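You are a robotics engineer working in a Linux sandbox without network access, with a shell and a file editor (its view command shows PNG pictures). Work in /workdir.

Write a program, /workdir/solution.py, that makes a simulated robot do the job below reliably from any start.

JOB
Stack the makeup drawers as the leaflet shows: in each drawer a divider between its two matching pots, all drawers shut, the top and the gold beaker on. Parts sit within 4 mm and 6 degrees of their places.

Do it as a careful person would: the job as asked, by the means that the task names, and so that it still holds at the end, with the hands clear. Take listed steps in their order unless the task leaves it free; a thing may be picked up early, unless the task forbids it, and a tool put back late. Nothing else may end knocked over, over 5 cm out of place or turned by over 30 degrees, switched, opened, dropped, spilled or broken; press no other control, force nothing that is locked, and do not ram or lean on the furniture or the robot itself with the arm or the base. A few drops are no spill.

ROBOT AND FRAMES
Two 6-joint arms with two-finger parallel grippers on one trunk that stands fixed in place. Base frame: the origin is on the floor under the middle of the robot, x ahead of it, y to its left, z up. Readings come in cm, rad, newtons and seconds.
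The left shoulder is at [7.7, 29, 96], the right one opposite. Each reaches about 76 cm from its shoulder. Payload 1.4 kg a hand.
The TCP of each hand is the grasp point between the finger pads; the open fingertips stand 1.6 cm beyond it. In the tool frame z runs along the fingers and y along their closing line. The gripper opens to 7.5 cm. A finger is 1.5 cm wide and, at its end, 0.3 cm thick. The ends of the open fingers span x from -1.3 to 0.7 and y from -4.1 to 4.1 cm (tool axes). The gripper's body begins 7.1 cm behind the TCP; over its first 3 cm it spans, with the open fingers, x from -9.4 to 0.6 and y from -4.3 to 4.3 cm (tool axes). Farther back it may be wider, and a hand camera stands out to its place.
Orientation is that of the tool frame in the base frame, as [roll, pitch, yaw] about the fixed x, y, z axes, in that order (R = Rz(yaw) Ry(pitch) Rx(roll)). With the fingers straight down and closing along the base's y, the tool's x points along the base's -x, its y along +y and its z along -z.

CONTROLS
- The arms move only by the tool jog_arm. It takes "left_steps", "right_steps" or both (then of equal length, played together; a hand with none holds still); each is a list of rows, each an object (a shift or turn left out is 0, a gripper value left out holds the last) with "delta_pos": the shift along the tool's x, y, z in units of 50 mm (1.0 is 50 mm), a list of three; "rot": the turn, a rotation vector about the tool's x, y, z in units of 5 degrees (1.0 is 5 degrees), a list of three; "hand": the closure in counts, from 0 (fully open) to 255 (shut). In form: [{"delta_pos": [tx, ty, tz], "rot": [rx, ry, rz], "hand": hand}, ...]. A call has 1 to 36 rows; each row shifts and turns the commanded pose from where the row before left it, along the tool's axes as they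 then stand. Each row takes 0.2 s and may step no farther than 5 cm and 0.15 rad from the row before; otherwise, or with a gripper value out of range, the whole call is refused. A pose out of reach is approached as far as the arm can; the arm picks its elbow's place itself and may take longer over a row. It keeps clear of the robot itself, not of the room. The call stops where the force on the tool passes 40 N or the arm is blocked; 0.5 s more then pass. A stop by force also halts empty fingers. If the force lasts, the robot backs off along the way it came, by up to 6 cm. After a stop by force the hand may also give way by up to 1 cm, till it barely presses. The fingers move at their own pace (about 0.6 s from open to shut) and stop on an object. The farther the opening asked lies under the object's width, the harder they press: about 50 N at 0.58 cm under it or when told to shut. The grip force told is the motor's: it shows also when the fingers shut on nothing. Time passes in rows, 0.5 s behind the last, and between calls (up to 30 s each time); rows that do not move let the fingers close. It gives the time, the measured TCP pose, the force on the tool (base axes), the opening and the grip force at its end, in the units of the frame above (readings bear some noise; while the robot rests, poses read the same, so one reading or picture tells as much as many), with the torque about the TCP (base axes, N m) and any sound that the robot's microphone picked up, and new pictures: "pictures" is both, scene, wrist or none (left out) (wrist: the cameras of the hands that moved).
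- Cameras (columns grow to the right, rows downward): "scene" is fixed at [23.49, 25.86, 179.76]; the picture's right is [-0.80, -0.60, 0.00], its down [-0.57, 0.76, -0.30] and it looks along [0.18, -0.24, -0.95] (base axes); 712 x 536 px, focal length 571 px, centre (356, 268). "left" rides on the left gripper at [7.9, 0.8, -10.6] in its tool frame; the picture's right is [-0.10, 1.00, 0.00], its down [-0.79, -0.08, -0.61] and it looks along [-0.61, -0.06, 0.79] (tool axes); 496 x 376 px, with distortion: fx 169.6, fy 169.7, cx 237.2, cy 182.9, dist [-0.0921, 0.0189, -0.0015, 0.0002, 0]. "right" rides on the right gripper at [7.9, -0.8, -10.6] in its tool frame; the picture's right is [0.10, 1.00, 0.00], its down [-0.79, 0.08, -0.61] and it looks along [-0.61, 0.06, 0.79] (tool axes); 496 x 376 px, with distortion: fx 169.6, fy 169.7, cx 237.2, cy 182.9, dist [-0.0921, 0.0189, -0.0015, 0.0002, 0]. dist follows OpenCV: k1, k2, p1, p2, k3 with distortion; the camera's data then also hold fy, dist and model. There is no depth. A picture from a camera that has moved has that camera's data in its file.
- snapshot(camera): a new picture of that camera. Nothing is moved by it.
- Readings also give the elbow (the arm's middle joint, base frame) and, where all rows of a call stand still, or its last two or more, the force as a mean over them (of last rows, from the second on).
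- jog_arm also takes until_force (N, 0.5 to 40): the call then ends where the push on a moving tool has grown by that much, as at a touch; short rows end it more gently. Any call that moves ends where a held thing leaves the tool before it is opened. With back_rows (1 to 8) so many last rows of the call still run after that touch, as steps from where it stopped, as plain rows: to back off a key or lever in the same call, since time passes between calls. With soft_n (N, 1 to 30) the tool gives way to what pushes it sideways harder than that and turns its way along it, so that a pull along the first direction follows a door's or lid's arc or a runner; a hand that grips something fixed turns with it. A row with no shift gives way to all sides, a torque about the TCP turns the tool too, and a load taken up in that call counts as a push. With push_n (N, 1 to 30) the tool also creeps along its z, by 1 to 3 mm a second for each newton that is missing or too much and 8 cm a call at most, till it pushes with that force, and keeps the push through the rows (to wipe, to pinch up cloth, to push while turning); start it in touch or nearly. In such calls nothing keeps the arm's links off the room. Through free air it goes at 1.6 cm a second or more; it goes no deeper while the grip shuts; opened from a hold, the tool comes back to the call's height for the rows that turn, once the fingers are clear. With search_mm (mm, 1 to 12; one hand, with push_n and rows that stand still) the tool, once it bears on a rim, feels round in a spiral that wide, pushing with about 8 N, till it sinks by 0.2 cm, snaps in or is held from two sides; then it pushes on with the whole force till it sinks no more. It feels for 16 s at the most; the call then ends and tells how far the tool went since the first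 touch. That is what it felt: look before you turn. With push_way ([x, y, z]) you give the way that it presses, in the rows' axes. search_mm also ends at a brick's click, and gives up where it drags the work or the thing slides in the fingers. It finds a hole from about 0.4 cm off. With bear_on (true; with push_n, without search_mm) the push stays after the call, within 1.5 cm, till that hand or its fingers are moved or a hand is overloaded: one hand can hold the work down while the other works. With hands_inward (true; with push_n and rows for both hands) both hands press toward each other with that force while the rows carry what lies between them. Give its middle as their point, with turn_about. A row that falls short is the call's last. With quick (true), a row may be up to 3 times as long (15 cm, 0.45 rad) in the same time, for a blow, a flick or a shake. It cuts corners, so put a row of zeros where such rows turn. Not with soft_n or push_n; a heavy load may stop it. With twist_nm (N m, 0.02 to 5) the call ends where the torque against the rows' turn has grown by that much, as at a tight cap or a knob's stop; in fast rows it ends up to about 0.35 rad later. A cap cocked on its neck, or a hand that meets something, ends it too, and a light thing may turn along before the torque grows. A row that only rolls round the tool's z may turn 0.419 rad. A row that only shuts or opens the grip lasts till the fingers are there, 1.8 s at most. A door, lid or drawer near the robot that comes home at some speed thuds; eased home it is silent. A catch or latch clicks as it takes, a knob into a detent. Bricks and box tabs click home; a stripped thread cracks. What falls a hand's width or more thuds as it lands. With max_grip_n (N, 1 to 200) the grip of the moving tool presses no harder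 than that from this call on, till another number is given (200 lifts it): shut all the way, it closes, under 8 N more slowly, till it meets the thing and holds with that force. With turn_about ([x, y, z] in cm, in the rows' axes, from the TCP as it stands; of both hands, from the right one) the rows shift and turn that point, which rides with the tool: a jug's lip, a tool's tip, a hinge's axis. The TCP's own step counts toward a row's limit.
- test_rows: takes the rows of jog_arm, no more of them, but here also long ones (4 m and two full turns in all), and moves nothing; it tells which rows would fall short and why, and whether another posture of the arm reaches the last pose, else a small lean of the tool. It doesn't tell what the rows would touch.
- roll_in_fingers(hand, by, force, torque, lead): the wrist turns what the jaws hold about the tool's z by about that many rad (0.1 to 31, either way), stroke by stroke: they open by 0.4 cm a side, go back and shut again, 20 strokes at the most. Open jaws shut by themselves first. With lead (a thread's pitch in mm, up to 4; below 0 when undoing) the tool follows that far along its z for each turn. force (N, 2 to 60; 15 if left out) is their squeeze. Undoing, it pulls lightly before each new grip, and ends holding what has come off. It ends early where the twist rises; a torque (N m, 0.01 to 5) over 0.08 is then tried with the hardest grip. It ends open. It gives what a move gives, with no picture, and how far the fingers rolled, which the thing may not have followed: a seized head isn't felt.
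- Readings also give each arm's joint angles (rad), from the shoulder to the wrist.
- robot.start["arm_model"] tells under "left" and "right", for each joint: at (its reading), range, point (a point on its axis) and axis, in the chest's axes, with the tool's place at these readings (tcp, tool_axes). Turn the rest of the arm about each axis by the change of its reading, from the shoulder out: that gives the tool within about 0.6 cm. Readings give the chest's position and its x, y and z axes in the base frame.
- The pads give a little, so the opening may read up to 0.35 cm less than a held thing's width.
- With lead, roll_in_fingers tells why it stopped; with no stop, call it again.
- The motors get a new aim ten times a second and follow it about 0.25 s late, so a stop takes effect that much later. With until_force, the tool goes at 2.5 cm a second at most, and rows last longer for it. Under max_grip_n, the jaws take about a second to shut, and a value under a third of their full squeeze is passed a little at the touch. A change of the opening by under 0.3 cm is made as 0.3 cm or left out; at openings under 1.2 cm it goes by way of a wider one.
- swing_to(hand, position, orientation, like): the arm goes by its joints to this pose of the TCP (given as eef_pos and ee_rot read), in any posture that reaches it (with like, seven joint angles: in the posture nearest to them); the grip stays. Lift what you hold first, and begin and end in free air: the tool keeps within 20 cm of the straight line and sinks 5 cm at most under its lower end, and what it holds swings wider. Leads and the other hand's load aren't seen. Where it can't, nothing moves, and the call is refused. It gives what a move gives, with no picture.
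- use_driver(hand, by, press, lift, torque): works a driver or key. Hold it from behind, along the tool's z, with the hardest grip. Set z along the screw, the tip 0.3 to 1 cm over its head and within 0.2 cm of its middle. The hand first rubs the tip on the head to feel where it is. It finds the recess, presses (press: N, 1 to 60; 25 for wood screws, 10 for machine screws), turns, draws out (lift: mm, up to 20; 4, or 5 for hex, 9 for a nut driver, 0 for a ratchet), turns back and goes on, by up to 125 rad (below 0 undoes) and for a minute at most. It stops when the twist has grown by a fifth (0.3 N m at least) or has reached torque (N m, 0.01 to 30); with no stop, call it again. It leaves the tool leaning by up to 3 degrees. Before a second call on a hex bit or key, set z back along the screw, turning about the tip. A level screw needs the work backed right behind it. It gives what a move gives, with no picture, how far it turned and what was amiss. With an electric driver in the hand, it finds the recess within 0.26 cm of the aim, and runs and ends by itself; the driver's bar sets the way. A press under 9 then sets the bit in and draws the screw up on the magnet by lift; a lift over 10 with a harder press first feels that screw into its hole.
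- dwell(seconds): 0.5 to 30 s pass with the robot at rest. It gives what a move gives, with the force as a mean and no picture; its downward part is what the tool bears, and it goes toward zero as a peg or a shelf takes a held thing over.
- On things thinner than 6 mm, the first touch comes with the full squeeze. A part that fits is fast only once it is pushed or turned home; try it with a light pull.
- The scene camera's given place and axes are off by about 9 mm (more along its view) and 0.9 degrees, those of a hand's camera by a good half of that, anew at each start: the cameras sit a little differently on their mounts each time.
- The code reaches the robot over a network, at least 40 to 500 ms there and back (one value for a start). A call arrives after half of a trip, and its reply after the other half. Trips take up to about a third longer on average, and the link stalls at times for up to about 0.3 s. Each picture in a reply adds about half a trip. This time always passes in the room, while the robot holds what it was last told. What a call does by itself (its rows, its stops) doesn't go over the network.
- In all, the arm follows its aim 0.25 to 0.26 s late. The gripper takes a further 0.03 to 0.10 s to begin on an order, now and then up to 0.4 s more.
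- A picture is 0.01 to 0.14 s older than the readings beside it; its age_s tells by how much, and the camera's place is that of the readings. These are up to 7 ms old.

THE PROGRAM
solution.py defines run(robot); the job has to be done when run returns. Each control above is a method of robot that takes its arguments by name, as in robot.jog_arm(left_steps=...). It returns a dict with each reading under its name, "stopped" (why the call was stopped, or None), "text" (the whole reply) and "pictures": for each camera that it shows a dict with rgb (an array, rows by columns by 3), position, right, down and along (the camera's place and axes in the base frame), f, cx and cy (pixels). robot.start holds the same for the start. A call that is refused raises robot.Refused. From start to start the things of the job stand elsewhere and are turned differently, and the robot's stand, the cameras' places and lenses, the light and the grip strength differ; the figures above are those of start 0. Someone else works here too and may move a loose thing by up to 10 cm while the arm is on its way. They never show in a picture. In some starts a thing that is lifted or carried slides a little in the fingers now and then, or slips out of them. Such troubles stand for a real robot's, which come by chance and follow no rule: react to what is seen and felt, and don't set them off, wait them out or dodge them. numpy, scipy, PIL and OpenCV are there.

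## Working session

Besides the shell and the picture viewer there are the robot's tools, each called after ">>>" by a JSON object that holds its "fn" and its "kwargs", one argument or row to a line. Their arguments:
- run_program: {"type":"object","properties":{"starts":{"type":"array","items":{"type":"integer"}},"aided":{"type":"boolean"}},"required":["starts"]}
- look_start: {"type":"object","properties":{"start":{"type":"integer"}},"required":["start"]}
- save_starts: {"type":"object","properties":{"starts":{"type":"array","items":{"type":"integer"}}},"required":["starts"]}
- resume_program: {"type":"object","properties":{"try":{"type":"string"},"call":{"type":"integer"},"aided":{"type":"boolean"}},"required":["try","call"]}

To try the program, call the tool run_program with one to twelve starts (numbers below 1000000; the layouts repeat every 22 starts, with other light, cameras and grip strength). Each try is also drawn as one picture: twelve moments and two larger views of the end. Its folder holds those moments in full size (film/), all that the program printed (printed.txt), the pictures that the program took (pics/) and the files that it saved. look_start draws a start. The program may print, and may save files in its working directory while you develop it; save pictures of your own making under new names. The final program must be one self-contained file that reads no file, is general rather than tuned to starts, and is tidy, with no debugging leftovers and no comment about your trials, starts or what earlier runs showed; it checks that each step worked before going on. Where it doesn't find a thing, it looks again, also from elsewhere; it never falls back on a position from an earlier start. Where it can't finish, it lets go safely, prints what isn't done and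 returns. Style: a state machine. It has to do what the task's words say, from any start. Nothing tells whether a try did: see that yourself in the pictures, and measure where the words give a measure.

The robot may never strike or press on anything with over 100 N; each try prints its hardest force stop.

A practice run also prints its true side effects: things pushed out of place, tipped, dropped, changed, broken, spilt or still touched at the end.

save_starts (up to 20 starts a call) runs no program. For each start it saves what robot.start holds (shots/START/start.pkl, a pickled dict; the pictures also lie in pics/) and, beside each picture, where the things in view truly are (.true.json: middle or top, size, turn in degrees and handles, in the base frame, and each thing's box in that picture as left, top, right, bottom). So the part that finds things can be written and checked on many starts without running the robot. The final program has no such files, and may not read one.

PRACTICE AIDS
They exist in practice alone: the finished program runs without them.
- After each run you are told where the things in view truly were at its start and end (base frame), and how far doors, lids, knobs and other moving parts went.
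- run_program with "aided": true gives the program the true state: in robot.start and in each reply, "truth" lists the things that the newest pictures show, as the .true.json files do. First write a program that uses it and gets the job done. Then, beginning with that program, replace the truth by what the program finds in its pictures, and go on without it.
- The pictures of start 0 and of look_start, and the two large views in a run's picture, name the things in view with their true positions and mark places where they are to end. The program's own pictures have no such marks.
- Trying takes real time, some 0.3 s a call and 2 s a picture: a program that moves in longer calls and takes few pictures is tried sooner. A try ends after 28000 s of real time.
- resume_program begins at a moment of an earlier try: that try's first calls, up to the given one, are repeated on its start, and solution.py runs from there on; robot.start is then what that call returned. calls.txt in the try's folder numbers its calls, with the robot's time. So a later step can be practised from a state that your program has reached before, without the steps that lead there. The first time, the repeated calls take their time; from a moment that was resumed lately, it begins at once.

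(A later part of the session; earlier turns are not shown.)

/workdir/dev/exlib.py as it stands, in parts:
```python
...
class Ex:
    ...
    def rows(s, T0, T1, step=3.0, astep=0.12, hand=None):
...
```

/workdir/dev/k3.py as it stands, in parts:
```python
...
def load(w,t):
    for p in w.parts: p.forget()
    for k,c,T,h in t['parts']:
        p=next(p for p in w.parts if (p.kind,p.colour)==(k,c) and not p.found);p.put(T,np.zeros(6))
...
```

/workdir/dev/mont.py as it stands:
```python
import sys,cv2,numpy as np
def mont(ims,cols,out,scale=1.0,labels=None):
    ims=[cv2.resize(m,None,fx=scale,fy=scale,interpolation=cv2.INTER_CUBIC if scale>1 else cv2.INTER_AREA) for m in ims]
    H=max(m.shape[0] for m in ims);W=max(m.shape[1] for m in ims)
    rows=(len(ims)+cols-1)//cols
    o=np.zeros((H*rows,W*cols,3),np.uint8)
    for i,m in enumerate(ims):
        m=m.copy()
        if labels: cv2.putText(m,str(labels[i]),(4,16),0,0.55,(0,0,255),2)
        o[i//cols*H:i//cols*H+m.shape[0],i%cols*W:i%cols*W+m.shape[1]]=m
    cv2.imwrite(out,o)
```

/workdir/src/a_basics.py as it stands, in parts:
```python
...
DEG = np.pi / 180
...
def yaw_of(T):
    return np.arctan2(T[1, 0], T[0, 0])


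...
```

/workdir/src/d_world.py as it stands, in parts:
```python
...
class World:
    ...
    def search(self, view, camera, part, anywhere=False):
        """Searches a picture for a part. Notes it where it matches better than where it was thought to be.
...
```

```bash
cd /workdir && for s in 111 120; do grep -A9 "APPROACH yellow drawer" runs/013_start$s/log.txt | head -10 | cut -c1-165; done; grep -m1 -A8 "APPROACH" runs/013_start118/log.txt | cut -c1-165; python dev/show.py '013_start120' 32 z1.4; cp tmp/s.png tmp/a.png; python dev/show.py '013_start118' 21 z1.4; python -c "
import cv2,numpy as np
cv2.imwrite('tmp/s.png',np.hstack([cv2.imread('tmp/a.png'),cv2.imread('tmp/s.png')]))"
```

```text
APPROACH yellow drawer at 2 cm left at [51.43 33.37 74.72] yaw -89 grip [ 1.81 -3.75  2.7 ] tilt 28 cost 0.8 spot None
 #29 approac l w1.82 Fz-0 off0.0 T@g -4.5 2.3 53.5/-0.2 0.4 1.2 | dr*64 fr33
 #30 approac l w1.82 Fz-0 off0.2 T@g -0.8 -0.6 35.0/-0.1 0.1 0.3 | dr*64
 #31 grasp l w1.82 Fz1 off0.2 T@g -0.7 0.5 0.5/-0.1 0.1 0.2 | dr*55 fr28 fr12
 #33 grasp l w0.24 Fz-2 off-0.8 P@g -344.6 158.0 16.0/-0.1 -0.1 -14.2 hand -1.0 0.1 -1.8/-0.3 -0.2 0.2 TRUE -344.4 155.5 14.5 -14 t0 | dr*58 fr29
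 #34 bring l w0.24 Fz-1 off-0.3 P@g 0.6 -3.2 69.8/-0.5 0.0 0.3 hand -1.0 0.1 -1.7/-0.3 -0.1 0.2 TRUE 2.2 -3.9 69.5 -0 t0 | dr*50
FIND_TOWER 
 #35 find_to l w0.24 Fz-2 off-0.7 P@g -0.2 -3.1 116.1/-0.5 0.2 0.2 TRUE 0.2 -3.4 115.5 -0 t1 | dr*49
SET_ASIDE 
LET_GO 
APPROACH yellow drawer at 2 cm left at [50.99 24.09 74.81] yaw -90 grip [ 1.9  -3.75  3.03] tilt 0 cost 1.3 spot None
 #28 approac l w1.86 Fz0 off0.3 T@g -0.1 4.4 56.5/0.2 0.2 0.9 | dr*63 fr13
 #29 approac l w1.86 Fz1 off0.4 T@g -0.1 -0.4 33.6/-0.2 -0.0 0.2 | dr*65
 #30 grasp l w1.86 Fz1 off0.5 T@g 0.2 0.3 1.3/0.1 0.0 0.1 | dr*56
 #32 grasp l w0.27 Fz-3 off-0.7 P@g -157.9 -326.9 16.1/-0.8 -0.3 75.6 hand 0.3 -0.0 -0.0/0.2 -0.1 -0.2 TRUE -156.0 -327.8 14.5 76 t1 | dr*60
 #33 bring l w0.27 Fz-2 off-0.3 P@g -1.9 -5.9 67.2/-0.9 -0.3 0.2 hand 0.6 0.2 -0.3/0.5 -0.2 -0.1 TRUE -1.5 -6.0 66.5 0 t0 | dr*55
FIND_TOWER 
 #34 find_to l w0.27 Fz0 off-0.2 P@g -3.3 -1.9 117.4/-0.2 0.1 0.0 TRUE -2.7 -2.6 116.5 0 t1 | dr*54
 #35 bring l w0.27 Fz-1 off-0.3 P@g 0.3 -6.1 68.0/-0.7 0.0 -0.1 hand 0.6 0.3 -0.7/1.0 -0.2 -0.0 TRUE 0.4 -6.5 67.5 0 t0 | dr*55 di33
FIND_TOWER 
APPROACH wood base at 0 cm left at [59.05 -4.75 74.82] yaw 113 grip [0.53 3.95 4.22] tilt 46 cost 8.4 spot (array([53. , -2.5]), 165)
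 #18 approac l w2.25 Fz-1 off-0.1 T@g 4.5 -1.0 52.1/0.4 -0.6 0.2 | ba*54 po12 po12 di28
 #19 approac l w2.25 Fz1 off0.2 T@g 0.3 -2.6 31.1/-0.0 0.0 0.3 | ba*38 po10
 #20 approac l w2.25 Fz-2 off-0.8 T@g 1.7 1.0 28.4/0.4 -0.6 -0.0 | ba*38 po9
 #21 approac l w2.25 Fz-1 off-0.7 T@g -0.2 -0.8 33.0/-0.1 -0.2 0.1 | ba*44 po11
 #22 grasp l w2.25 Fz1 off0.3 T@g -0.9 -0.0 1.1/-0.0 0.1 -0.1 | ba*11 po24 di27 di32 po8 di13
RECOVER 
 #23 recover l w2.25 Fz-2 off-0.7 P@g -64.3 4.6 0.3/0.1 -0.2 -51.9 | ba*51 po31 po11
APPROACH wood base at 0 cm left at [59.09 -4.61 74.83] yaw 113 grip [0.53 3.95 4.22] tilt 46 cost 8.4 spot (array([53. , -2.5]), 165)
```

```bash
cd /workdir && python dev/show.py '013_start120' 33 z1; cp tmp/s.png tmp/a.png;  python dev/show.py '013_start111' 34 z1; cp tmp/s.png tmp/b.png; python dev/show.py '013_start118' 22 z1; python -c "
import cv2,numpy as np
cv2.imwrite('tmp/s.png',np.hstack([cv2.imread('tmp/'+x+'.png') for x in 'abs']))"; grep -n -B3 -A6 "held thing left" runs/013_start116/log.txt | cut -c1-170 | head -14
```

```text
15- #20 grasp r w2.18 Fz1 off0.5 T@g 2.1 0.2 2.6/-0.0 -0.1 0.1 | ba*48 fr13
16- #21 grasp r w2.18 Fz0 off-0.5 T@g 0.2 0.2 -2.2/0.1 -0.0 0.0 | ba*34 fr13
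17- #23 grasp r w0.58 Fz-6 off-3.2 P@g 104.4 6.2 5.4/-0.7 3.7 65.1 hand -1.7 0.2 -1.3/0.1 -0.1 0.0 | ba*36 fr13
18:   STOPPED stopped in row 18 (right hand): the held thing left the tool; the commanded pose is now the measured one
19-   RAISED stopped in row 18 (right hand): the held
20-RECOVER 
21-FIND_DROPPED 
22- #25 find_dr r w1.70 Fz-1 off-0.3 | 
23-APPROACH wood base at 0 cm left at [52.3  -3.25 74.82] yaw 6 grip [-0.64  3.95  4.41] tilt 28 cost 0.5 spot None
24- #27 approac l w2.24 Fz-1 off-0.3 T@g 0.3 1.1 53.3/0.4 0.1 0.4 | ba*58
```

View /workdir/tmp/s.png

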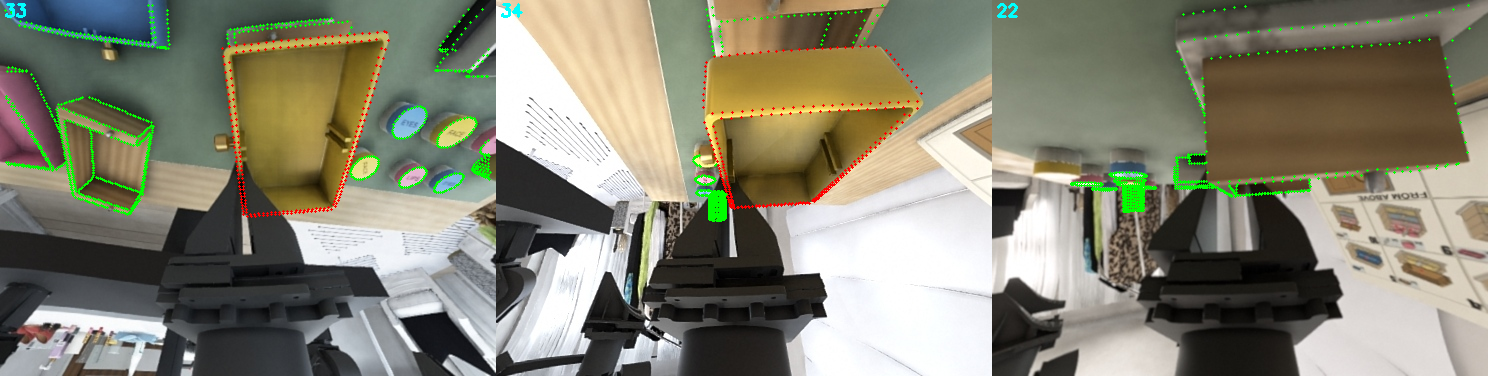

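```bash
cd /workdir && cat > dev/miss.py <<'EOF'
import sys,glob,re,numpy as np
np.set_printoptions(precision=1,suppress=True,linewidth=200)
kind=sys.argv[2];rows=[]
for f in sorted(glob.glob(f'/workdir/runs/{sys.argv[1]}/log.txt')):
    L=open(f).read().split('\n');k=None
    for i,l in enumerate(L):
        w=l.split()
        if w and w[0]=='APPROACH': k=w[2];g=re.search(r'grip \[(.*?)\] tilt (\d+)',l);g=' '.join(f'{float(x):.0f}' for x in g[1].split()[:2])+' t'+g[2]
        if k==kind and len(w)>1 and w[1]=='enter':
            P=lambda l:(lambda m:np.array(m.groups(),float) if m else np.full(10,np.nan))(re.search(r'P@g (\S+) (\S+) (\S+)/(\S+) (\S+) (\S+) .*?TRUE (\S+) (\S+) (\S+) (\S+)',l))
            a,b=P(L[i-1]),P(l);ok='back_ou' not in L[i+1];rows.append((ok,a,b))
            if not ok or len(sys.argv)>3: print(f.split('/')[-2][-3:],w[0],g,'ok' if ok else 'X','before',a[[0,1,5]],'true',a[[6,7,9]],'after',b[[0,1,2,4,5]],'true',b[6:],l.split('|')[1][:22])
A=np.array([r[1] for r in rows]);print(len(rows),'ok',np.mean([r[0] for r in rows]).round(2),'est-true',np.nanmean(A[:,:3]-A[:,6:9],0),np.nanstd(A[:,:3]-A[:,6:9],0))
EOF
python dev/miss.py '013*' drawer
```

```text
113 #105 -2 -4 t19 X before [-0.2 -3.8  0. ] true [ 0.2 -3.4  0. ] after [-4.3 -2.7 40.   1.1 -0.4] true [-3.9 -3.3 40.5  0. ]  dr*51 fr41
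113 #109 -2 -4 t19 X before [-1.1 -3.6 -0.1] true [-1.  -4.1  0. ] after [-4.4 -2.9 39.6  1.4 -0. ] true [-2.9 -3.5 40.5  0. ]  dr*51 fr42
114 #30 2 -4 t10 X before [-0.3 -3.4  0.1] true [ 0.2 -3.4 -0. ] after [ 3.2 -3.5 42.  -0.9  0.1] true [ 3.4 -3.2 41.5 -0. ]  dr*55 ba58
114 #94 2 -4 t19 X before [-0.2 -4.3  0. ] true [-1.  -4.1 -0. ] after [ 3.8 -3.6 40.  -1.5  0.3] true [ 3.1 -4.1 40.5 -0. ]  dr*50 fr58
114 #99 2 -4 t19 X before [ 0.2 -4.4  0.2] true [-0.  -4.3 -0. ] after [ 4.  -3.5 39.9 -1.5  0.1] true [ 3.1 -4.1 40.5 -0. ]  dr*51 fr57
114 #167 2 -4 t19 X before [-0.1 -4.2  0.1] true [ 0.2 -3.4 -0. ] after [ 4.2 -2.2 38.8 -1.9 -0. ] true [ 3.7 -2.2 39.5 -0. ]  dr*49 fr54
114 #170 2 -4 t19 X before [-0.2 -4.  -0. ] true [ 0.2 -3.4 -0. ] after [ 4.2 -2.8 39.3 -1.5 -0.1] true [ 3.7 -2.2 40.5 -0. ]  dr*49 fr59
116 #44 2 -4 t10 X before [ 0.2 -4.4  0.2] true [ 0.1 -4.8  1. ] after [ 1.8 -3.8 39.1 -0.7  0.2] true [ 1.1 -4.8 37.5  1. ]  dr*48 ba65
116 #47 2 -4 t10 X before [ 0.1 -4.7  0.2] true [ 0.1 -4.8  1. ] after [ 3.1 -2.4 39.5 -0.9 -0.1] true [ 2.2 -2.8 37.5  0. ]  dr*46 ba62
116 #52 2 -4 t10 X before [ 0.6 -4.7 -0.1] true [ 0.3 -4.8  0. ] after [ 3.  -1.7 39.5 -1.  -0.2] true [ 2.2 -1.8 37.5  0. ]  dr*46 ba61
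116 #55 2 -4 t10 X before [ 0.6 -4.3 -0. ] true [ 0.3 -4.8  0. ] after [ 2.1 -1.3 39.7 -0.8 -0.1] true [ 1.2 -1.8 37.5  0. ]  dr*47 ba60
116 #58 2 -4 t10 X before [-0.  -3.5  0.1] true [ 0.1 -3.8  1. ] after [ 1.8 -2.1 40.  -0.8 -0.1] true [ 1.2 -2.8 37.5  0. ]  dr*47 ba62
116 #225 2 -4 t10 X before [-0.  -3.7  0. ] true [-0.9 -4.8  1. ] after [ 1.6 -2.6 39.8 -0.7  0.5] true [ 1.1 -2.8 40.5  1. ]  dr*55 fr57
117 #35 2 -4 t10 X before [ 0.9 -4.2  0. ] true [ 1.  -3.8  0. ] after [ 3.1 -1.5 39.8 -1.1  0.4] true [ 2.  -1.8 40.5  0. ]  dr*53
117 #165 2 -4 t10 X before [ 0.7 -4.8 -0.1] true [ 0.  -4.8  0. ] after [ 2.4 -4.4 38.9 -1.2  0.1] true [ 2.  -4.8 36.5  0. ]  dr*41 fr46
119 #44 2 -4 t10 X before [-0.4 -3.5 -0. ] true [-0.5 -3.4 -0. ] after [ 2.  -2.3 42.2 -0.7  0.4] true [ 1.4 -2.9 41.5 -0. ]  dr*46
121 #37 -2 -4 t10 X before [-0.2 -4.6  0.1] true [-0.  -5.3 -0. ] after [ 3.7 -0.9 40.9 -1.2 -0.4] true [ 4.3 -1.2 40.5 -1. ]  dr*53 ba60
121 #41 -2 -4 t10 X before [ 0.2 -3.9  0.1] true [ 0.7 -4.1 -0. ] after [ 3.1 -1.  41.3 -0.9 -0.3] true [ 3.1 -1.4 41.5 -0. ]  dr*53 ba59
44 ok 0.59 est-true [0.1 0.  0.5] [0.5 0.5 1.1]
```

```bash
cd /workdir && grep -n -A16 -m1 "SET_ASIDE" runs/013_start116/log.txt | cut -c1-150; python - <<'EOF'
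exec(open('/workdir/dev/lib.py').read())
TR,C=pickle.load(open('/workdir/runs/013_start116/trace.pkl','rb'))
for t in TR:
    if t['n'] in (16,25,59,61,62,63,64,65): print(t['n'],[(k[:2],T[:3,3].round(1).tolist(),round(yaw_of(T)/DEG)) for k,c,T,h in t['parts'] if k=='frame' or h],[(x['centre'],x['yaw']) for x in t['truth'] if 'frame' in x['name']])
EOF
```

```text
55:SET_ASIDE 
56- #60 bring l w0.24 Fz17 off2.9 P@g 3.5 19.8 55.3/5.0 -1.4 0.1 hand -0.5 0.1 -2.4/1.0 -2.5 -0.2 | dr*51 fr9
57- #61 stand_o l w0.24 Fz29 off4.9 P@g 2.1 10.8 45.3/3.7 2.2 0.7 | dr*45 dr21 fr7 fr20
58-   STOPPED stopped in row 30 (left hand): the force on the tool passed its limit at 40 N (the readings are from after the stop); the commanded pose
59-   RAISED stopped in row 30 (left hand): the force
60-RECOVER 
61- #63 recover l w0.24 Fz-2 off-1.4 P@g 5.0 1.0 60.1/0.9 0.4 -0.5 hand -0.7 -0.1 -2.4/0.9 1.3 -0.3 | dr*35
62- #64 bring l w0.24 Fz30 off3.8 P@g 8.3 2.3 47.4/0.7 5.1 -0.8 hand -1.9 0.8 -4.9/0.9 9.0 0.0 | dr*56 dr33
63-   STOPPED stopped in row 9 (left hand): the force on the tool passed its limit at 45 N (the readings are from after the stop); the commanded pose 
64-   RAISED stopped in row 9 (left hand): the force 
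65-RECOVER 
66- #66 recover l w0.24 Fz-1 off-1.3 P@g 29.1 21.1 50.8/4.6 6.9 -0.3 hand -3.3 0.0 -6.1/0.2 23.8 -0.4 | dr*57 dr29
67- #67 bring l w0.24 Fz20 off4.0 P@g 17.5 54.8 38.4/12.1 -4.7 -1.6 hand -3.9 0.2 -7.5/0.1 24.2 -0.4 | dr*56
68- #68 stand_o l w0.24 Fz23 off4.9 P@g 15.4 55.1 37.0/12.2 -4.3 0.2 | dr*54
69-   STOPPED stopped in row 30 (left hand): the force on the tool passed its limit at 40 N (the readings are from after the stop); the commanded pose
70-   RAISED stopped in row 30 (left hand): the force
71-RECOVER 
16 [('fr', [65.4, 16.9, 74.8], -89), ('fr', [34.8, 15.7, 74.7], 176)] [([64.2, 17.5, 77.5], -89.0), ([33.4, 16.1, 77.4], 177.0)]
25 [('fr', [65.4, 16.6, 74.8], -89), ('fr', [34.8, 15.5, 74.7], 176)] [([64.2, 17.5, 77.5], -89.0), ([33.4, 16.1, 77.4], 177.0)]
59 [('fr', [65.2, 16.4, 74.8], -89), ('fr', [59.1, 23.0, 74.8], 97), ('dr', [41.5, -2.0, 81.9], -91)] [([64.2, 17.5, 77.5], -89.0), ([33.4, 16.1, 77.4], 177.0)]
61 [('fr', [65.2, 16.3, 74.8], -89), ('fr', [59.1, 22.9, 74.8], 97), ('dr', [41.6, 14.8, 79.3], -89)] [([64.2, 17.5, 77.5], -89.0), ([33.7, 16.2, 77.5], 177.0)]
63 [('fr', [65.2, 16.3, 74.8], -89), ('fr', [59.1, 23.0, 74.8], 97), ('dr', [40.6, 14.5, 80.8], -90)] [([64.3, 17.5, 77.5], -89.0), ([33.5, 16.1, 77.4], 177.0)]
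64 [('fr', [65.2, 16.3, 74.8], -89), ('fr', [59.1, 23.0, 74.8], 97), ('dr', [40.7, 14.2, 79.5], -91)] [([64.3, 17.5, 77.5], -89.0), ([33.8, 16.1, 77.5], 177.0)]
```

```bash
cd /workdir && cat > dev/l.sh <<'EOF'
#!/bin/bash
# l.sh RUN first last : log lines of these calls, shortened
awk -v a=$2 -v b=$3 '{ if ($1 ~ /^#/) n=substr($1,2)+0; if (n>=a && n<=b) print }' /workdir/runs/$1/log.txt | sed -E 's/ w[0-9.]+ / /; s/ +/ /g; s/(\.[0-9])[0-9]/\1/g' | cut -c1-${4:-135}
EOF
chmod +x dev/l.sh; grep -n "APPROACH blue drawer" runs/013_start121/log.txt | head -2 | cut -c1-140; grep -A26 -m1 "APPROACH blue drawer" runs/013_start121/log.txt | grep -E "seat|slide|release" | sed -E 's/ w[0-9.]+ / /'| cut -c1-140;  grep -E -B5 -m2 "back_ou r w3" runs/013_start121/log.txt | sed -E 's/ w[0-9.]+ / /'| cut -c1-150; grep -E -B5 -m1 "back_ou r w3" runs/013_start129/log.txt | sed -E 's/ w[0-9.]+ / /'| cut -c1-150
```

```text
88:APPROACH blue drawer at 6 cm left at [51.31 23.72 74.87] yaw 174 grip [-1.85 -3.75  2.92] tilt 10 cost 0.1 spot None
101:APPROACH blue drawer at 6 cm left at [41.96  8.07 81.42] yaw -105 grip [ 1.85 -3.75  2.92] tilt 10 cost 0.2 spot None
 #113 seat l Fz4 off0.7 P@g -0.2 -0.6 6.1/0.8 1.7 0.0 TRUE 1.0 -0.9 3.5 -0 t3 | fr59 dr*51
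 #114 seat l Fz5 off1.0 P@g 0.8 -0.8 3.3/0.5 -0.2 -0.1 TRUE 1.0 -0.9 0.5 -0 t1 | fr61 dr*48
 #115 seat l Fz10 off1.6 P@g 0.6 -0.7 0.5/0.4 -0.0 0.1 TRUE 1.0 -0.9 0.5 -0 t0 | fr64 dr*44
 #116 slide_s l Fz-3 off-0.0 P@g 0.6 0.6 2.8/-0.1 -0.4 -0.0 TRUE -0.5 0.8 0.5 -0 t0 | fr54 dr*49
 #118 release l Fz-2 off-0.5 P@g 0.2 0.8 2.8/0.3 -1.3 -0.0 TRUE -0.5 0.8 0.5 -0 t0 | fr61 dr*54
 #128 seat l Fz2 off0.4 P@g 0.4 -1.8 1.8/0.2 0.2 -0.2 TRUE 1.2 -1.9 1.5 -0 t1 | fr62 dr*59
 #129 seat l Fz6 off0.9 P@g -0.0 -1.6 1.5/0.2 0.1 0.0 TRUE 0.2 -2.1 1.5 -0 t1 | fr55 dr*64
 #130 slide_s l Fz0 off0.1 P@g -0.4 0.2 1.3/-0.4 0.2 -0.1 TRUE -0.2 -0.2 0.5 -0 t1 | fr61 dr*63
 #132 release l Fz-1 off-0.5 P@g -1.0 1.0 2.9/0.4 0.4 0.0 TRUE -0.5 0.8 0.5 -0 t0 | fr62 dr*57
 #231 line_up r Fz0 off0.2 P@g 1.1 -0.1 39.2/-0.2 -0.7 0.2 TRUE 3.1 0.0 40.7 58 t1 | dr42 po*58
 #232 enter r Fz-1 off-0.6 P@g -0.3 0.8 19.9/-0.0 -0.1 0.3 TRUE 1.9 0.7 20.7 58 t2 | dr31 po*52
 #233 seat r Fz2 off0.9 P@g -2.5 2.1 4.6/0.3 0.7 0.1 TRUE -0.3 1.2 1.7 57 t3 | dr37 po*16
 #234 seat r Fz2 off1.4 P@g -4.8 3.4 4.7/0.4 1.3 0.2 TRUE -1.8 2.9 1.7 57 t3 | dr37 po*16
 #235 seat r Fz6 off2.0 P@g -8.6 4.8 3.7/1.1 2.7 0.1 TRUE -5.1 4.1 1.7 57 t1 | dr37 po*15
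 #236 back_ou r Fz-1 off-1.0 P@g -8.0 4.3 41.3/0.8 2.2 0.2 hand -1.5 0.2 0.4/0.1 1.6 -0.1 TRUE -3.9 3.4 38.7 57 t0 | dr33 po*13
 #237 line_up r Fz-1 off-0.1 P@g -0.6 0.9 39.2/-0.2 -0.0 0.1 TRUE 3.1 0.0 36.7 57 t2 | dr34 po*18
 #238 enter r Fz-1 off-0.2 P@g 5.5 2.4 15.9/-0.5 14.2 -0.1 TRUE 2.9 1.0 15.7 57 t2 | dr31 po*58
 #239 seat r Fz3 off1.8 P@g 0.8 -3.5 9.2/0.2 -0.5 0.3 TRUE 4.3 -4.8 4.7 58 t14 | dr29 po*46 di2
 #240 seat r Fz1 off0.6 P@g -3.8 0.8 4.0/0.8 0.7 0.6 TRUE -4.7 2.2 4.7 57 t12 | fr25 dr37 di27 po*59
 #241 seat r Fz6 off1.3 P@g -0.1 -1.2 5.1/0.4 0.1 0.1 TRUE -4.7 2.2 4.7 57 t12 | fr25 dr29 po*63 di20
 #242 back_ou r Fz0 off-0.9 P@g 7.0 0.6 10.4/-0.2 -1.9 -0.2 hand 14.9 -0.6 -6.3/-0.2 -9.5 0.3 TRUE 2.6 -2.2 8.7 57 t13 | dr20 po*63
 #152 line_up r Fz-0 off0.1 P@g -0.3 0.9 41.2/0.1 0.6 0.1 TRUE -4.5 1.6 39.7 88 t11 | po*60 dr39
 #153 enter r Fz0 off0.2 P@g -0.6 2.0 21.3/0.2 0.4 0.1 TRUE -5.7 2.3 19.7 88 t12 | dr44 po*50
 #154 seat r Fz2 off1.1 P@g 0.2 1.9 6.3/0.2 0.2 0.0 TRUE -4.7 2.6 4.7 88 t12 | dr47 po*64
 #155 seat r Fz7 off1.6 P@g 0.0 2.1 6.1/0.4 0.2 -0.1 TRUE -4.7 2.6 4.7 88 t12 | dr46 po*66
 #156 seat r Fz6 off1.8 P@g -0.1 2.4 6.1/0.8 0.5 -0.0 TRUE -5.0 3.6 4.7 88 t11 | dr51 po*64
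 #157 back_ou r Fz-1 off-0.3 P@g 0.3 2.4 39.9/0.7 0.2 0.1 hand 7.4 -0.6 -4.8/-0.1 -11.2 0.1 TRUE -5.0 3.6 37.7 88 t11 | po*52 dr38
```

```bash
cd /workdir && python dev/show.py '013_start121' 232 233 237 238 180,60,310,200 z2.8; cp tmp/s.png tmp/a.png; python dev/show.py '013_start129' 147 149 150 152 180,60,310,200 z2.8;  python -c "
import cv2,numpy as np
cv2.imwrite('tmp/s.png',np.vstack([cv2.imread('tmp/'+x+'.png') for x in 'as']))"; dev/l.sh 013_start129 146 151 170
```

```text
 #146 approac r Fz1 off0.2 T@g 0.6 -0.6 33.4/-0.1 -0.3 -0.1 | po*60 fr11
 #147 grasp r Fz1 off0.1 T@g 0.1 -0.2 -0.8/-0.2 -0.1 -0.2 | po*58
 #149 grasp r Fz-1 off-0.4 P@g 273.1 42.0 -33.0/-0.4 -0.2 -73.8 hand -1.2 0.0 -1.6/-0.0 0.0 -0.0 TRUE 272.9 40.7 -31.3 14 t0 | po*45 fr12
 #150 bring r Fz0 off0.2 P@g -1.1 -0.1 60.7/0.2 0.3 -0.3 hand -1.1 0.0 -1.7/0.0 -0.1 -0.0 TRUE -1.3 1.4 62.7 88 t1 | po*38 dr44
 #151 line_up r Fz0 off0.2 P@g 2.4 -0.1 40.1/-0.1 10.9 0.0 TRUE -0.1 0.7 39.7 88 t1 | po*51 dr44
```

View /workdir/tmp/s.png

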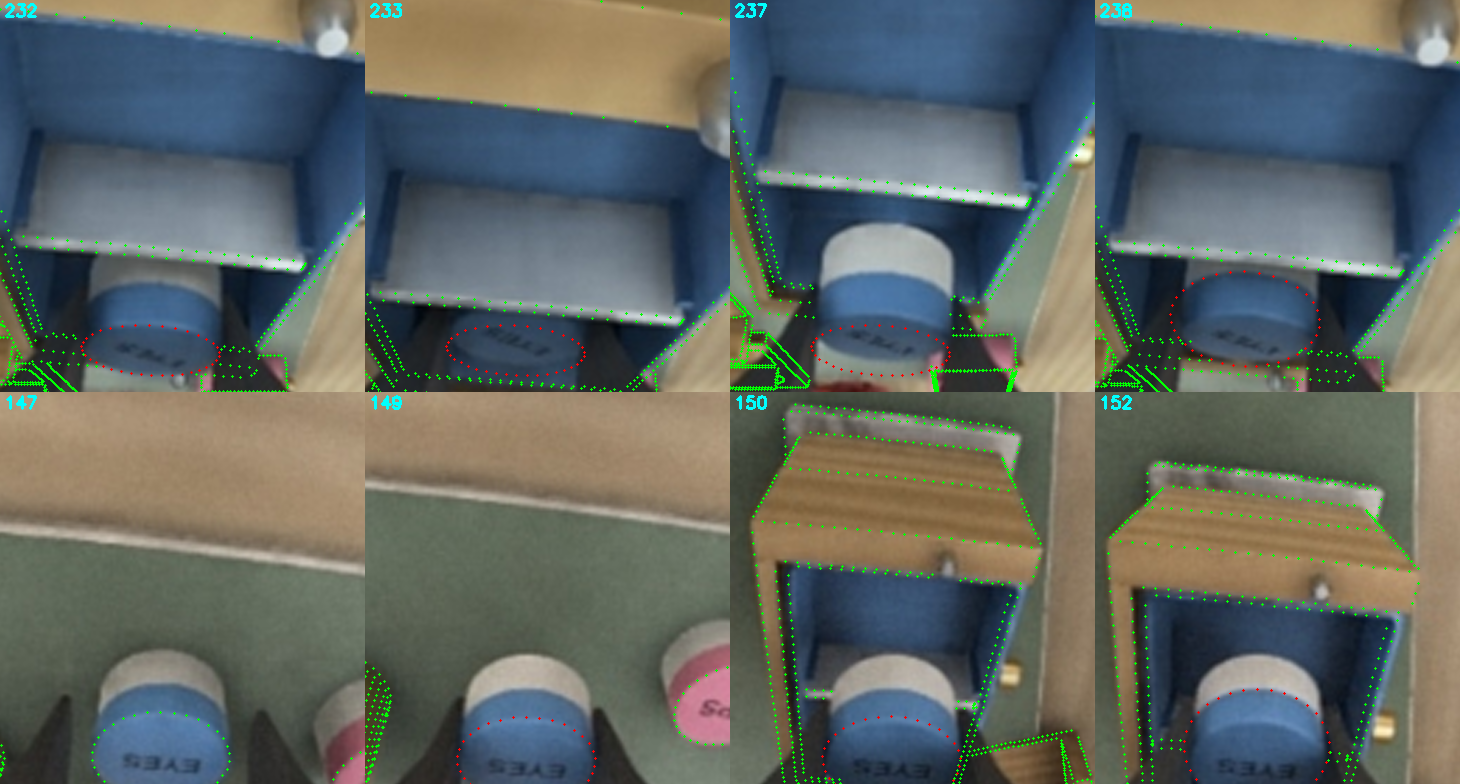

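```bash
cd /workdir && wc -l src/*.py && cat src/a_basics.py src/b_shapes.py
```

```text
  145 src/a_basics.py
  157 src/b_shapes.py
  165 src/b_view.py
  201 src/c_arm.py
  344 src/d_world.py
  302 src/e_plan.py
  389 src/f_job.py
 1703 total
"""Builds the drawer tower of the leaflet with a two-armed robot.

Parts are found in the scene picture and followed in the hand cameras by their edges. One Kalman
filter holds the parts' poses together with the errors of both arms and all cameras. A state
machine fetches each part, guides it home by sight, and checks the result before it goes on.
Lengths are in cm and angles in rad. A pose is a 4 x 4 matrix, a twist is (shift, turn).
"""
import itertools

import cv2
import numpy as np
from scipy.spatial.transform import Rotation

DEG = np.pi / 180
X, Y, Z = np.eye(3)
MAT_TOP = 74.8
TABLE_TOP = 74.0


# ---------------------------------------------------------------------------------- geometry

def turn(vector):
    """Rotation matrices of one or many rotation vectors."""
    vector = np.array(vector, float)
    return Rotation.from_rotvec(vector.reshape(-1, 3)).as_matrix().reshape(vector.shape + (3,))


def spin(axis, angle):
    return turn(np.multiply.outer(angle, axis))


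def pose(rotation=np.eye(3), place=(0, 0, 0)):
    """One pose, or an array of poses where rotation or place is an array."""
    place = np.asarray(place, float)
    result = np.zeros(np.broadcast_shapes(rotation.shape[:-2], place.shape[:-1]) + (4, 4))
    result[..., :3, :3], result[..., :3, 3], result[..., 3, 3] = rotation, place, 1
    return result


def shift(x=0.0, y=0.0, z=0.0):
    return pose(place=(x, y, z))


def raised(T, height):
    return pose(T[..., :3, :3], T[..., :3, 3] + np.multiply.outer(height, Z))


def inverse(T):
    back = np.swapaxes(T[..., :3, :3], -1, -2)
    return pose(back, -(back @ T[..., :3, 3:])[..., 0])


def carry(T, points):
    """The points (n x 3) as moved by one pose or by each of many."""
    return points @ np.swapaxes(T[..., :3, :3], -1, -2) + T[..., None, :3, 3]


def from_twist(twist):
    return pose(turn(twist[..., 3:]), twist[..., :3])


def to_twist(T):
    return np.r_[T[:3, 3], Rotation.from_matrix(T[:3, :3]).as_rotvec()]


def adjoint(T):
    """Maps a twist in the frame T to the frame that T is given in."""
    result = np.kron(np.eye(2), T[:3, :3])
    result[:3, 3:] = np.cross(T[:3, 3], T[:3, :3].T).T
    return result


def yaw_of(T):
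    return np.arctan2(T[1, 0], T[0, 0])


def tilt_of(T):
    return np.arccos(np.clip(T[2, 2], -1, 1))


def length(vectors):
    return np.linalg.norm(vectors, axis=-1)


def nearest_rotation(matrix):
    u, _, v = np.linalg.svd(matrix)
    return u @ v


def spread(shifts, turns):
    """Standard deviations of a twist from those of its shifts and of its turns in degrees."""
    return np.r_[np.ones(3) * shifts, np.ones(3) * turns * DEG]


def line(start, end, step, turn_step=0.1):
    """Evenly spaced poses on the straight way from one pose to another, without the first."""
    twist = to_twist(inverse(start) @ end)
    count = int(max(length(twist[:3]) / step, length(twist[3:]) / turn_step)) + 1
    return list(start @ from_twist(np.outer(np.arange(1, count + 1) / count, twist)))


class Filter:
    """Mean and covariance of all that is estimated."""

    def __init__(self, size=320):
        self.mean = np.zeros(size)
        self.cov = np.zeros((size, size))
        self.used = 0

    def add(self, sd):
        slot = slice(self.used, self.used + len(sd))
        self.used = slot.stop
        self.reset(slot, sd)
        return slot

    def reset(self, slot, sd):
        self.fade(slot, 0, np.diag(np.square(sd)))

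    def fade(self, slot, keep, fresh):
        """Keeps a share of the values in the slot and adds a fresh covariance."""
        self.mean[slot] *= keep
        self.cov[slot] *= keep
        self.cov[:, slot] *= keep
        self.cov[slot, slot] += fresh

    def remap(self, slot, matrix):
        self.mean[slot] = matrix @ self.mean[slot]
        self.cov[slot] = matrix @ self.cov[slot]
        self.cov[:, slot] = self.cov[:, slot] @ matrix.T

    def jacobian(self, slot, block):
        result = np.zeros((len(block), len(self.mean)))
        result[:, slot] = block
        return result

    def spread_of(self, jacobian):
        return jacobian @ self.cov @ jacobian.T

    def absorb(self, jacobian, before, change, after):
        """A quantity with the covariance `before` was found to differ by `change`, now with `after`."""
        gain = np.linalg.solve(before, jacobian @ self.cov).T
        self.mean += gain @ change
        self.cov -= gain @ (before - after) @ gain.T
        self.cov = (self.cov + self.cov.T) / 2


# ---------------------------------------------------------------------------------- the parts' shapes
# A part's origin is the middle of its foot, x runs along its front and the front faces -y.

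LEVEL = 4.6
PLINTH = 1.2
FRAME_FLOOR = 0.45
DRAWER_FLOOR = 0.28
RACK_SLOTS = (-4, 0, 4)


def outline(corners, z):
    return [((*a, z), (*b, z)) for a, b in zip(corners, corners[1:] + corners[:1])]


def uprights(corners, low, high):
    return [((*corner, low), (*corner, high)) for corner in corners]


def oblong(x, y, middle=(0, 0)):
    return [(middle[0] + i * x, middle[1] + j * y) for i, j in ((-1, -1), (1, -1), (1, 1), (-1, 1))]


def ring(radius, middle=(0, 0), count=36):
    angles = np.arange(count) * 2 * np.pi / count
    return list(zip(middle[0] + radius * np.cos(angles), middle[1] + radius * np.sin(angles)))


def block_edges(corners, low, high):
    return outline(corners, low) + outline(corners, high) + uprights(corners, low, high)


def round_solids(radius, low, high):
    return [((-radius * np.cos(a), -radius * np.sin(a), low), (radius * np.cos(a), radius * np.sin(a), high))
            for a in np.array([18, 45, 72]) * DEG]


def patch(xs, ys, z):
    return [(x, y, z) for x in xs for y in ys]


class Shape:
    """Edges and colour patches to see a part by, and solid boxes to keep clear of."""

    def __init__(self, edges, solids, patches, turns=1, flanks=()):
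        edges = np.array(edges + list(flanks), float)
        along = edges[:, 1] - edges[:, 0]
        counts = np.maximum(5 if turns == 2 else 1, (length(along) / 0.35).astype(int))
        share = np.concatenate([np.arange(1, n + 1) / (n + 1) for n in counts])
        owner = np.repeat(np.arange(len(edges)), counts)
        self.points = edges[owner, 0] + along[owner] * share[:, None]
        self.directions = along[owner] / length(along[owner])[:, None]
        self.fewest = max(16, len(owner) // 10)
        self.on_flank = owner >= len(edges) - len(flanks)
        self.solids = np.array(solids, float)
        self.size = np.abs(self.solids).max((0, 1))
        self.foot = np.array([(*corner, 0) for corner in oblong(*self.solids[:, 1, :2].max(0))])
        xs, ys = (np.linspace(-half, half, int(half) + 2) for half in self.size[:2])
        self.underside = np.array(patch(xs, ys, 0))
        self.patches = {colour: np.array(points, float) for colour, points in patches.items()}
        self.turns = turns

    def depth_in(self, points, margin):
        """How far points would have to rise to clear the solids, when those are wider by the margin."""
        depth = np.full(points.shape[:-1], -np.inf)
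        near = (np.abs(points[..., :2]) < self.size[:2] + margin).all(-1)
        close = points[near][:, None]
        over = ((close[..., :2] > self.solids[:, 0, :2] - margin) & (close[..., :2] < self.solids[:, 1, :2] + margin))
        depth[near] = np.where(over.all(-1), self.solids[:, 1, 2] - close[..., 2], -np.inf).max(-1)
        return depth

    def edges_from(self, eye):
        """Which points lie on an edge as seen from there. A round flank has one only where the eye grazes it."""
        outward, ray = self.points[:, :2], eye[:2] - self.points[:, :2]
        return ~self.on_flank | (np.abs((outward * ray).sum(1)) < 0.09 * length(outward) * length(ray))

    def hides(self, points, eye, margin):
        """Which of the points lie behind a solid that has grown by the margin."""
        ray = eye - points
        ray = np.where(np.abs(ray) < 1e-9, 1e-9, ray)
        near = (self.solids[:, None, 0] - margin - points) / ray
        far = (self.solids[:, None, 1] + margin - points) / ray
        enter, leave = np.minimum(near, far).max(-1), np.maximum(near, far).min(-1)
        return ((leave > np.maximum(enter, 0)) & (enter < 1)).any(0)


def drawer_shape():
    x, y, z, wall = 5.78, 3.885, 3.48, 0.265
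    inside = oblong(x - wall, y - wall)
    edges = block_edges(oblong(x, y), 0, z) + outline(inside, z)
    solids = [((-x, -y, 0), (x, y, DRAWER_FLOOR)), ((-x, -y, 0), (wall - x, y, z)), ((x - wall, -y, 0), (x, y, z)),
              ((-x, -y, 0), (x, wall - y, z)), ((-x, y - wall, 0), (x, y, z)),
              ((-0.52, -y, 0), (0.52, -3.25, 3.2)), ((-0.52, 3.25, 0), (0.52, y, 3.2)),
              ((-0.4, -5.4, 1.2), (0.4, -4.6, 2.0))]
    return Shape(edges, solids, {'own': patch((-4.6, -2, 2, 4.6), (-2.8, 0, 2.8), z)})


def frame_shape(foot=0.0):
    x, y, z, side, back, floor = 7.07, 4.235, foot + 4.5, 1.19, 0.58, foot + FRAME_FLOOR
    walls = [(-x, -y), (side - x, -y), (side - x, y - back), (x - side, y - back), (x - side, -y),
             (x, -y), (x, y), (-x, y)]
    edges = (outline(walls, z) + uprights(walls, floor, z) + outline(oblong(x, y), foot)
             + outline(walls[1:5], floor))
    solids = [((-x, -y, foot), (x, y, floor)), ((-x, -y, foot), (side - x, y, z)),
              ((x - side, -y, foot), (x, y, z)), ((-x, y - back, foot), (x, y, z))]
    solids += [((pin - 0.25, -1.72, z), (pin + 0.25, -1.22, z + 0.85)) for pin in (-6.5, 6.5)]
    patches = {'own': patch((-6.5, 6.5), (-3.5, 0.5, 2, 3.5), z) + patch((-4, 0, 4), (-2, 2), floor)}
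    if foot:
        edges += outline(oblong(7.81, 5.01), 0) + outline(oblong(7.81, 5.01), foot - 0.1)
        solids.append(((-7.81, -5.01, 0), (7.81, 5.01, foot - 0.1)))
        patches['white'] = (patch((-6, -3, 0, 3, 6), (-4.7, 4.7), foot) + patch((-7.5, 7.5), (-3, 0, 3), foot))
    return Shape(edges, solids, patches)


def top_shape():
    x, y, z, fin = 7.08, 4.26, 1.28, 3.62
    edges = (block_edges(oblong(x, y), 0, z) + block_edges(oblong(0.275, 2.95), z, fin)
             + outline(ring(2.28, (-3.3, 0)), z) + outline(oblong(2.22, 3.21, (3.3, 0)), z))
    solids = [((-x, -y, 0), (x, y, z)), ((-0.275, -2.95, 0), (0.275, 2.95, fin))]
    return Shape(edges, solids, {'own': patch((-6.3, -3.3, 3.3, 6.3), (-3.5, 0, 3.5), z)})


def divider_shape():
    x, y, z = 0.2, 3.55, 3.1
    return Shape(block_edges(oblong(x, y), 0, z), [((-x, -y, 0), (x, y, z))],
                 {'own': patch((0,), (-3.1, -2.4, -1.7, 1.7, 2.4, 3.1), z)}, turns=2)


def rack_shape(filled=()):
    x, y, z = 5.2, 2.0, 1.15
    edges, solids = block_edges(oblong(x, y), 0, z), [((-x, -y, 0), (x, y, z))]
    for slot in filled:
        edges += block_edges(oblong(0.2, 3.55, (slot, 0)), 0.4, 3.5)
        solids.append(((slot - 0.2, -3.55, 0.4), (slot + 0.2, 3.55, 3.5)))
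    return Shape(edges, solids,
                 {'own': patch((-4.8, -2.7, -2, -1.3, 1.3, 2, 2.7, 4.8), (-1.3, 0, 1.3), z),
                  'green': patch((-2.5, -1.5, 1.5, 2.5), (-3.2, 3.2), 0) + patch((-6.5, 6.5), (-1, 1), 0),
                  'white': patch(RACK_SLOTS, (-3, -1, 1, 3), 3.2)}, turns=2)


def pot_shape():
    radius, z = 1.92, 2.67
    return Shape(outline(ring(radius), z), round_solids(radius, 0, z),
                 {'own': [(*point, z) for point in ring(1.4, count=12)]}, turns=24)


def beaker_shape():
    radius, z = 2.15, 7.0
    edges = outline(ring(radius), 0) + outline(ring(radius), z) + outline(ring(radius - 0.25), z)
    return Shape(edges, round_solids(radius - 0.05, 0, z), {'own': [(*point, z) for point in ring(1.5, count=12)]},
                 turns=24, flanks=uprights(ring(radius), 0, z))


SHAPES = {'base': frame_shape(PLINTH), 'frame': frame_shape(), 'top': top_shape(), 'drawer': drawer_shape(),
          'rack': rack_shape(RACK_SLOTS), 'bare rack': rack_shape(), 'divider': divider_shape(),
          'pot': pot_shape(), 'beaker': beaker_shape()}
```

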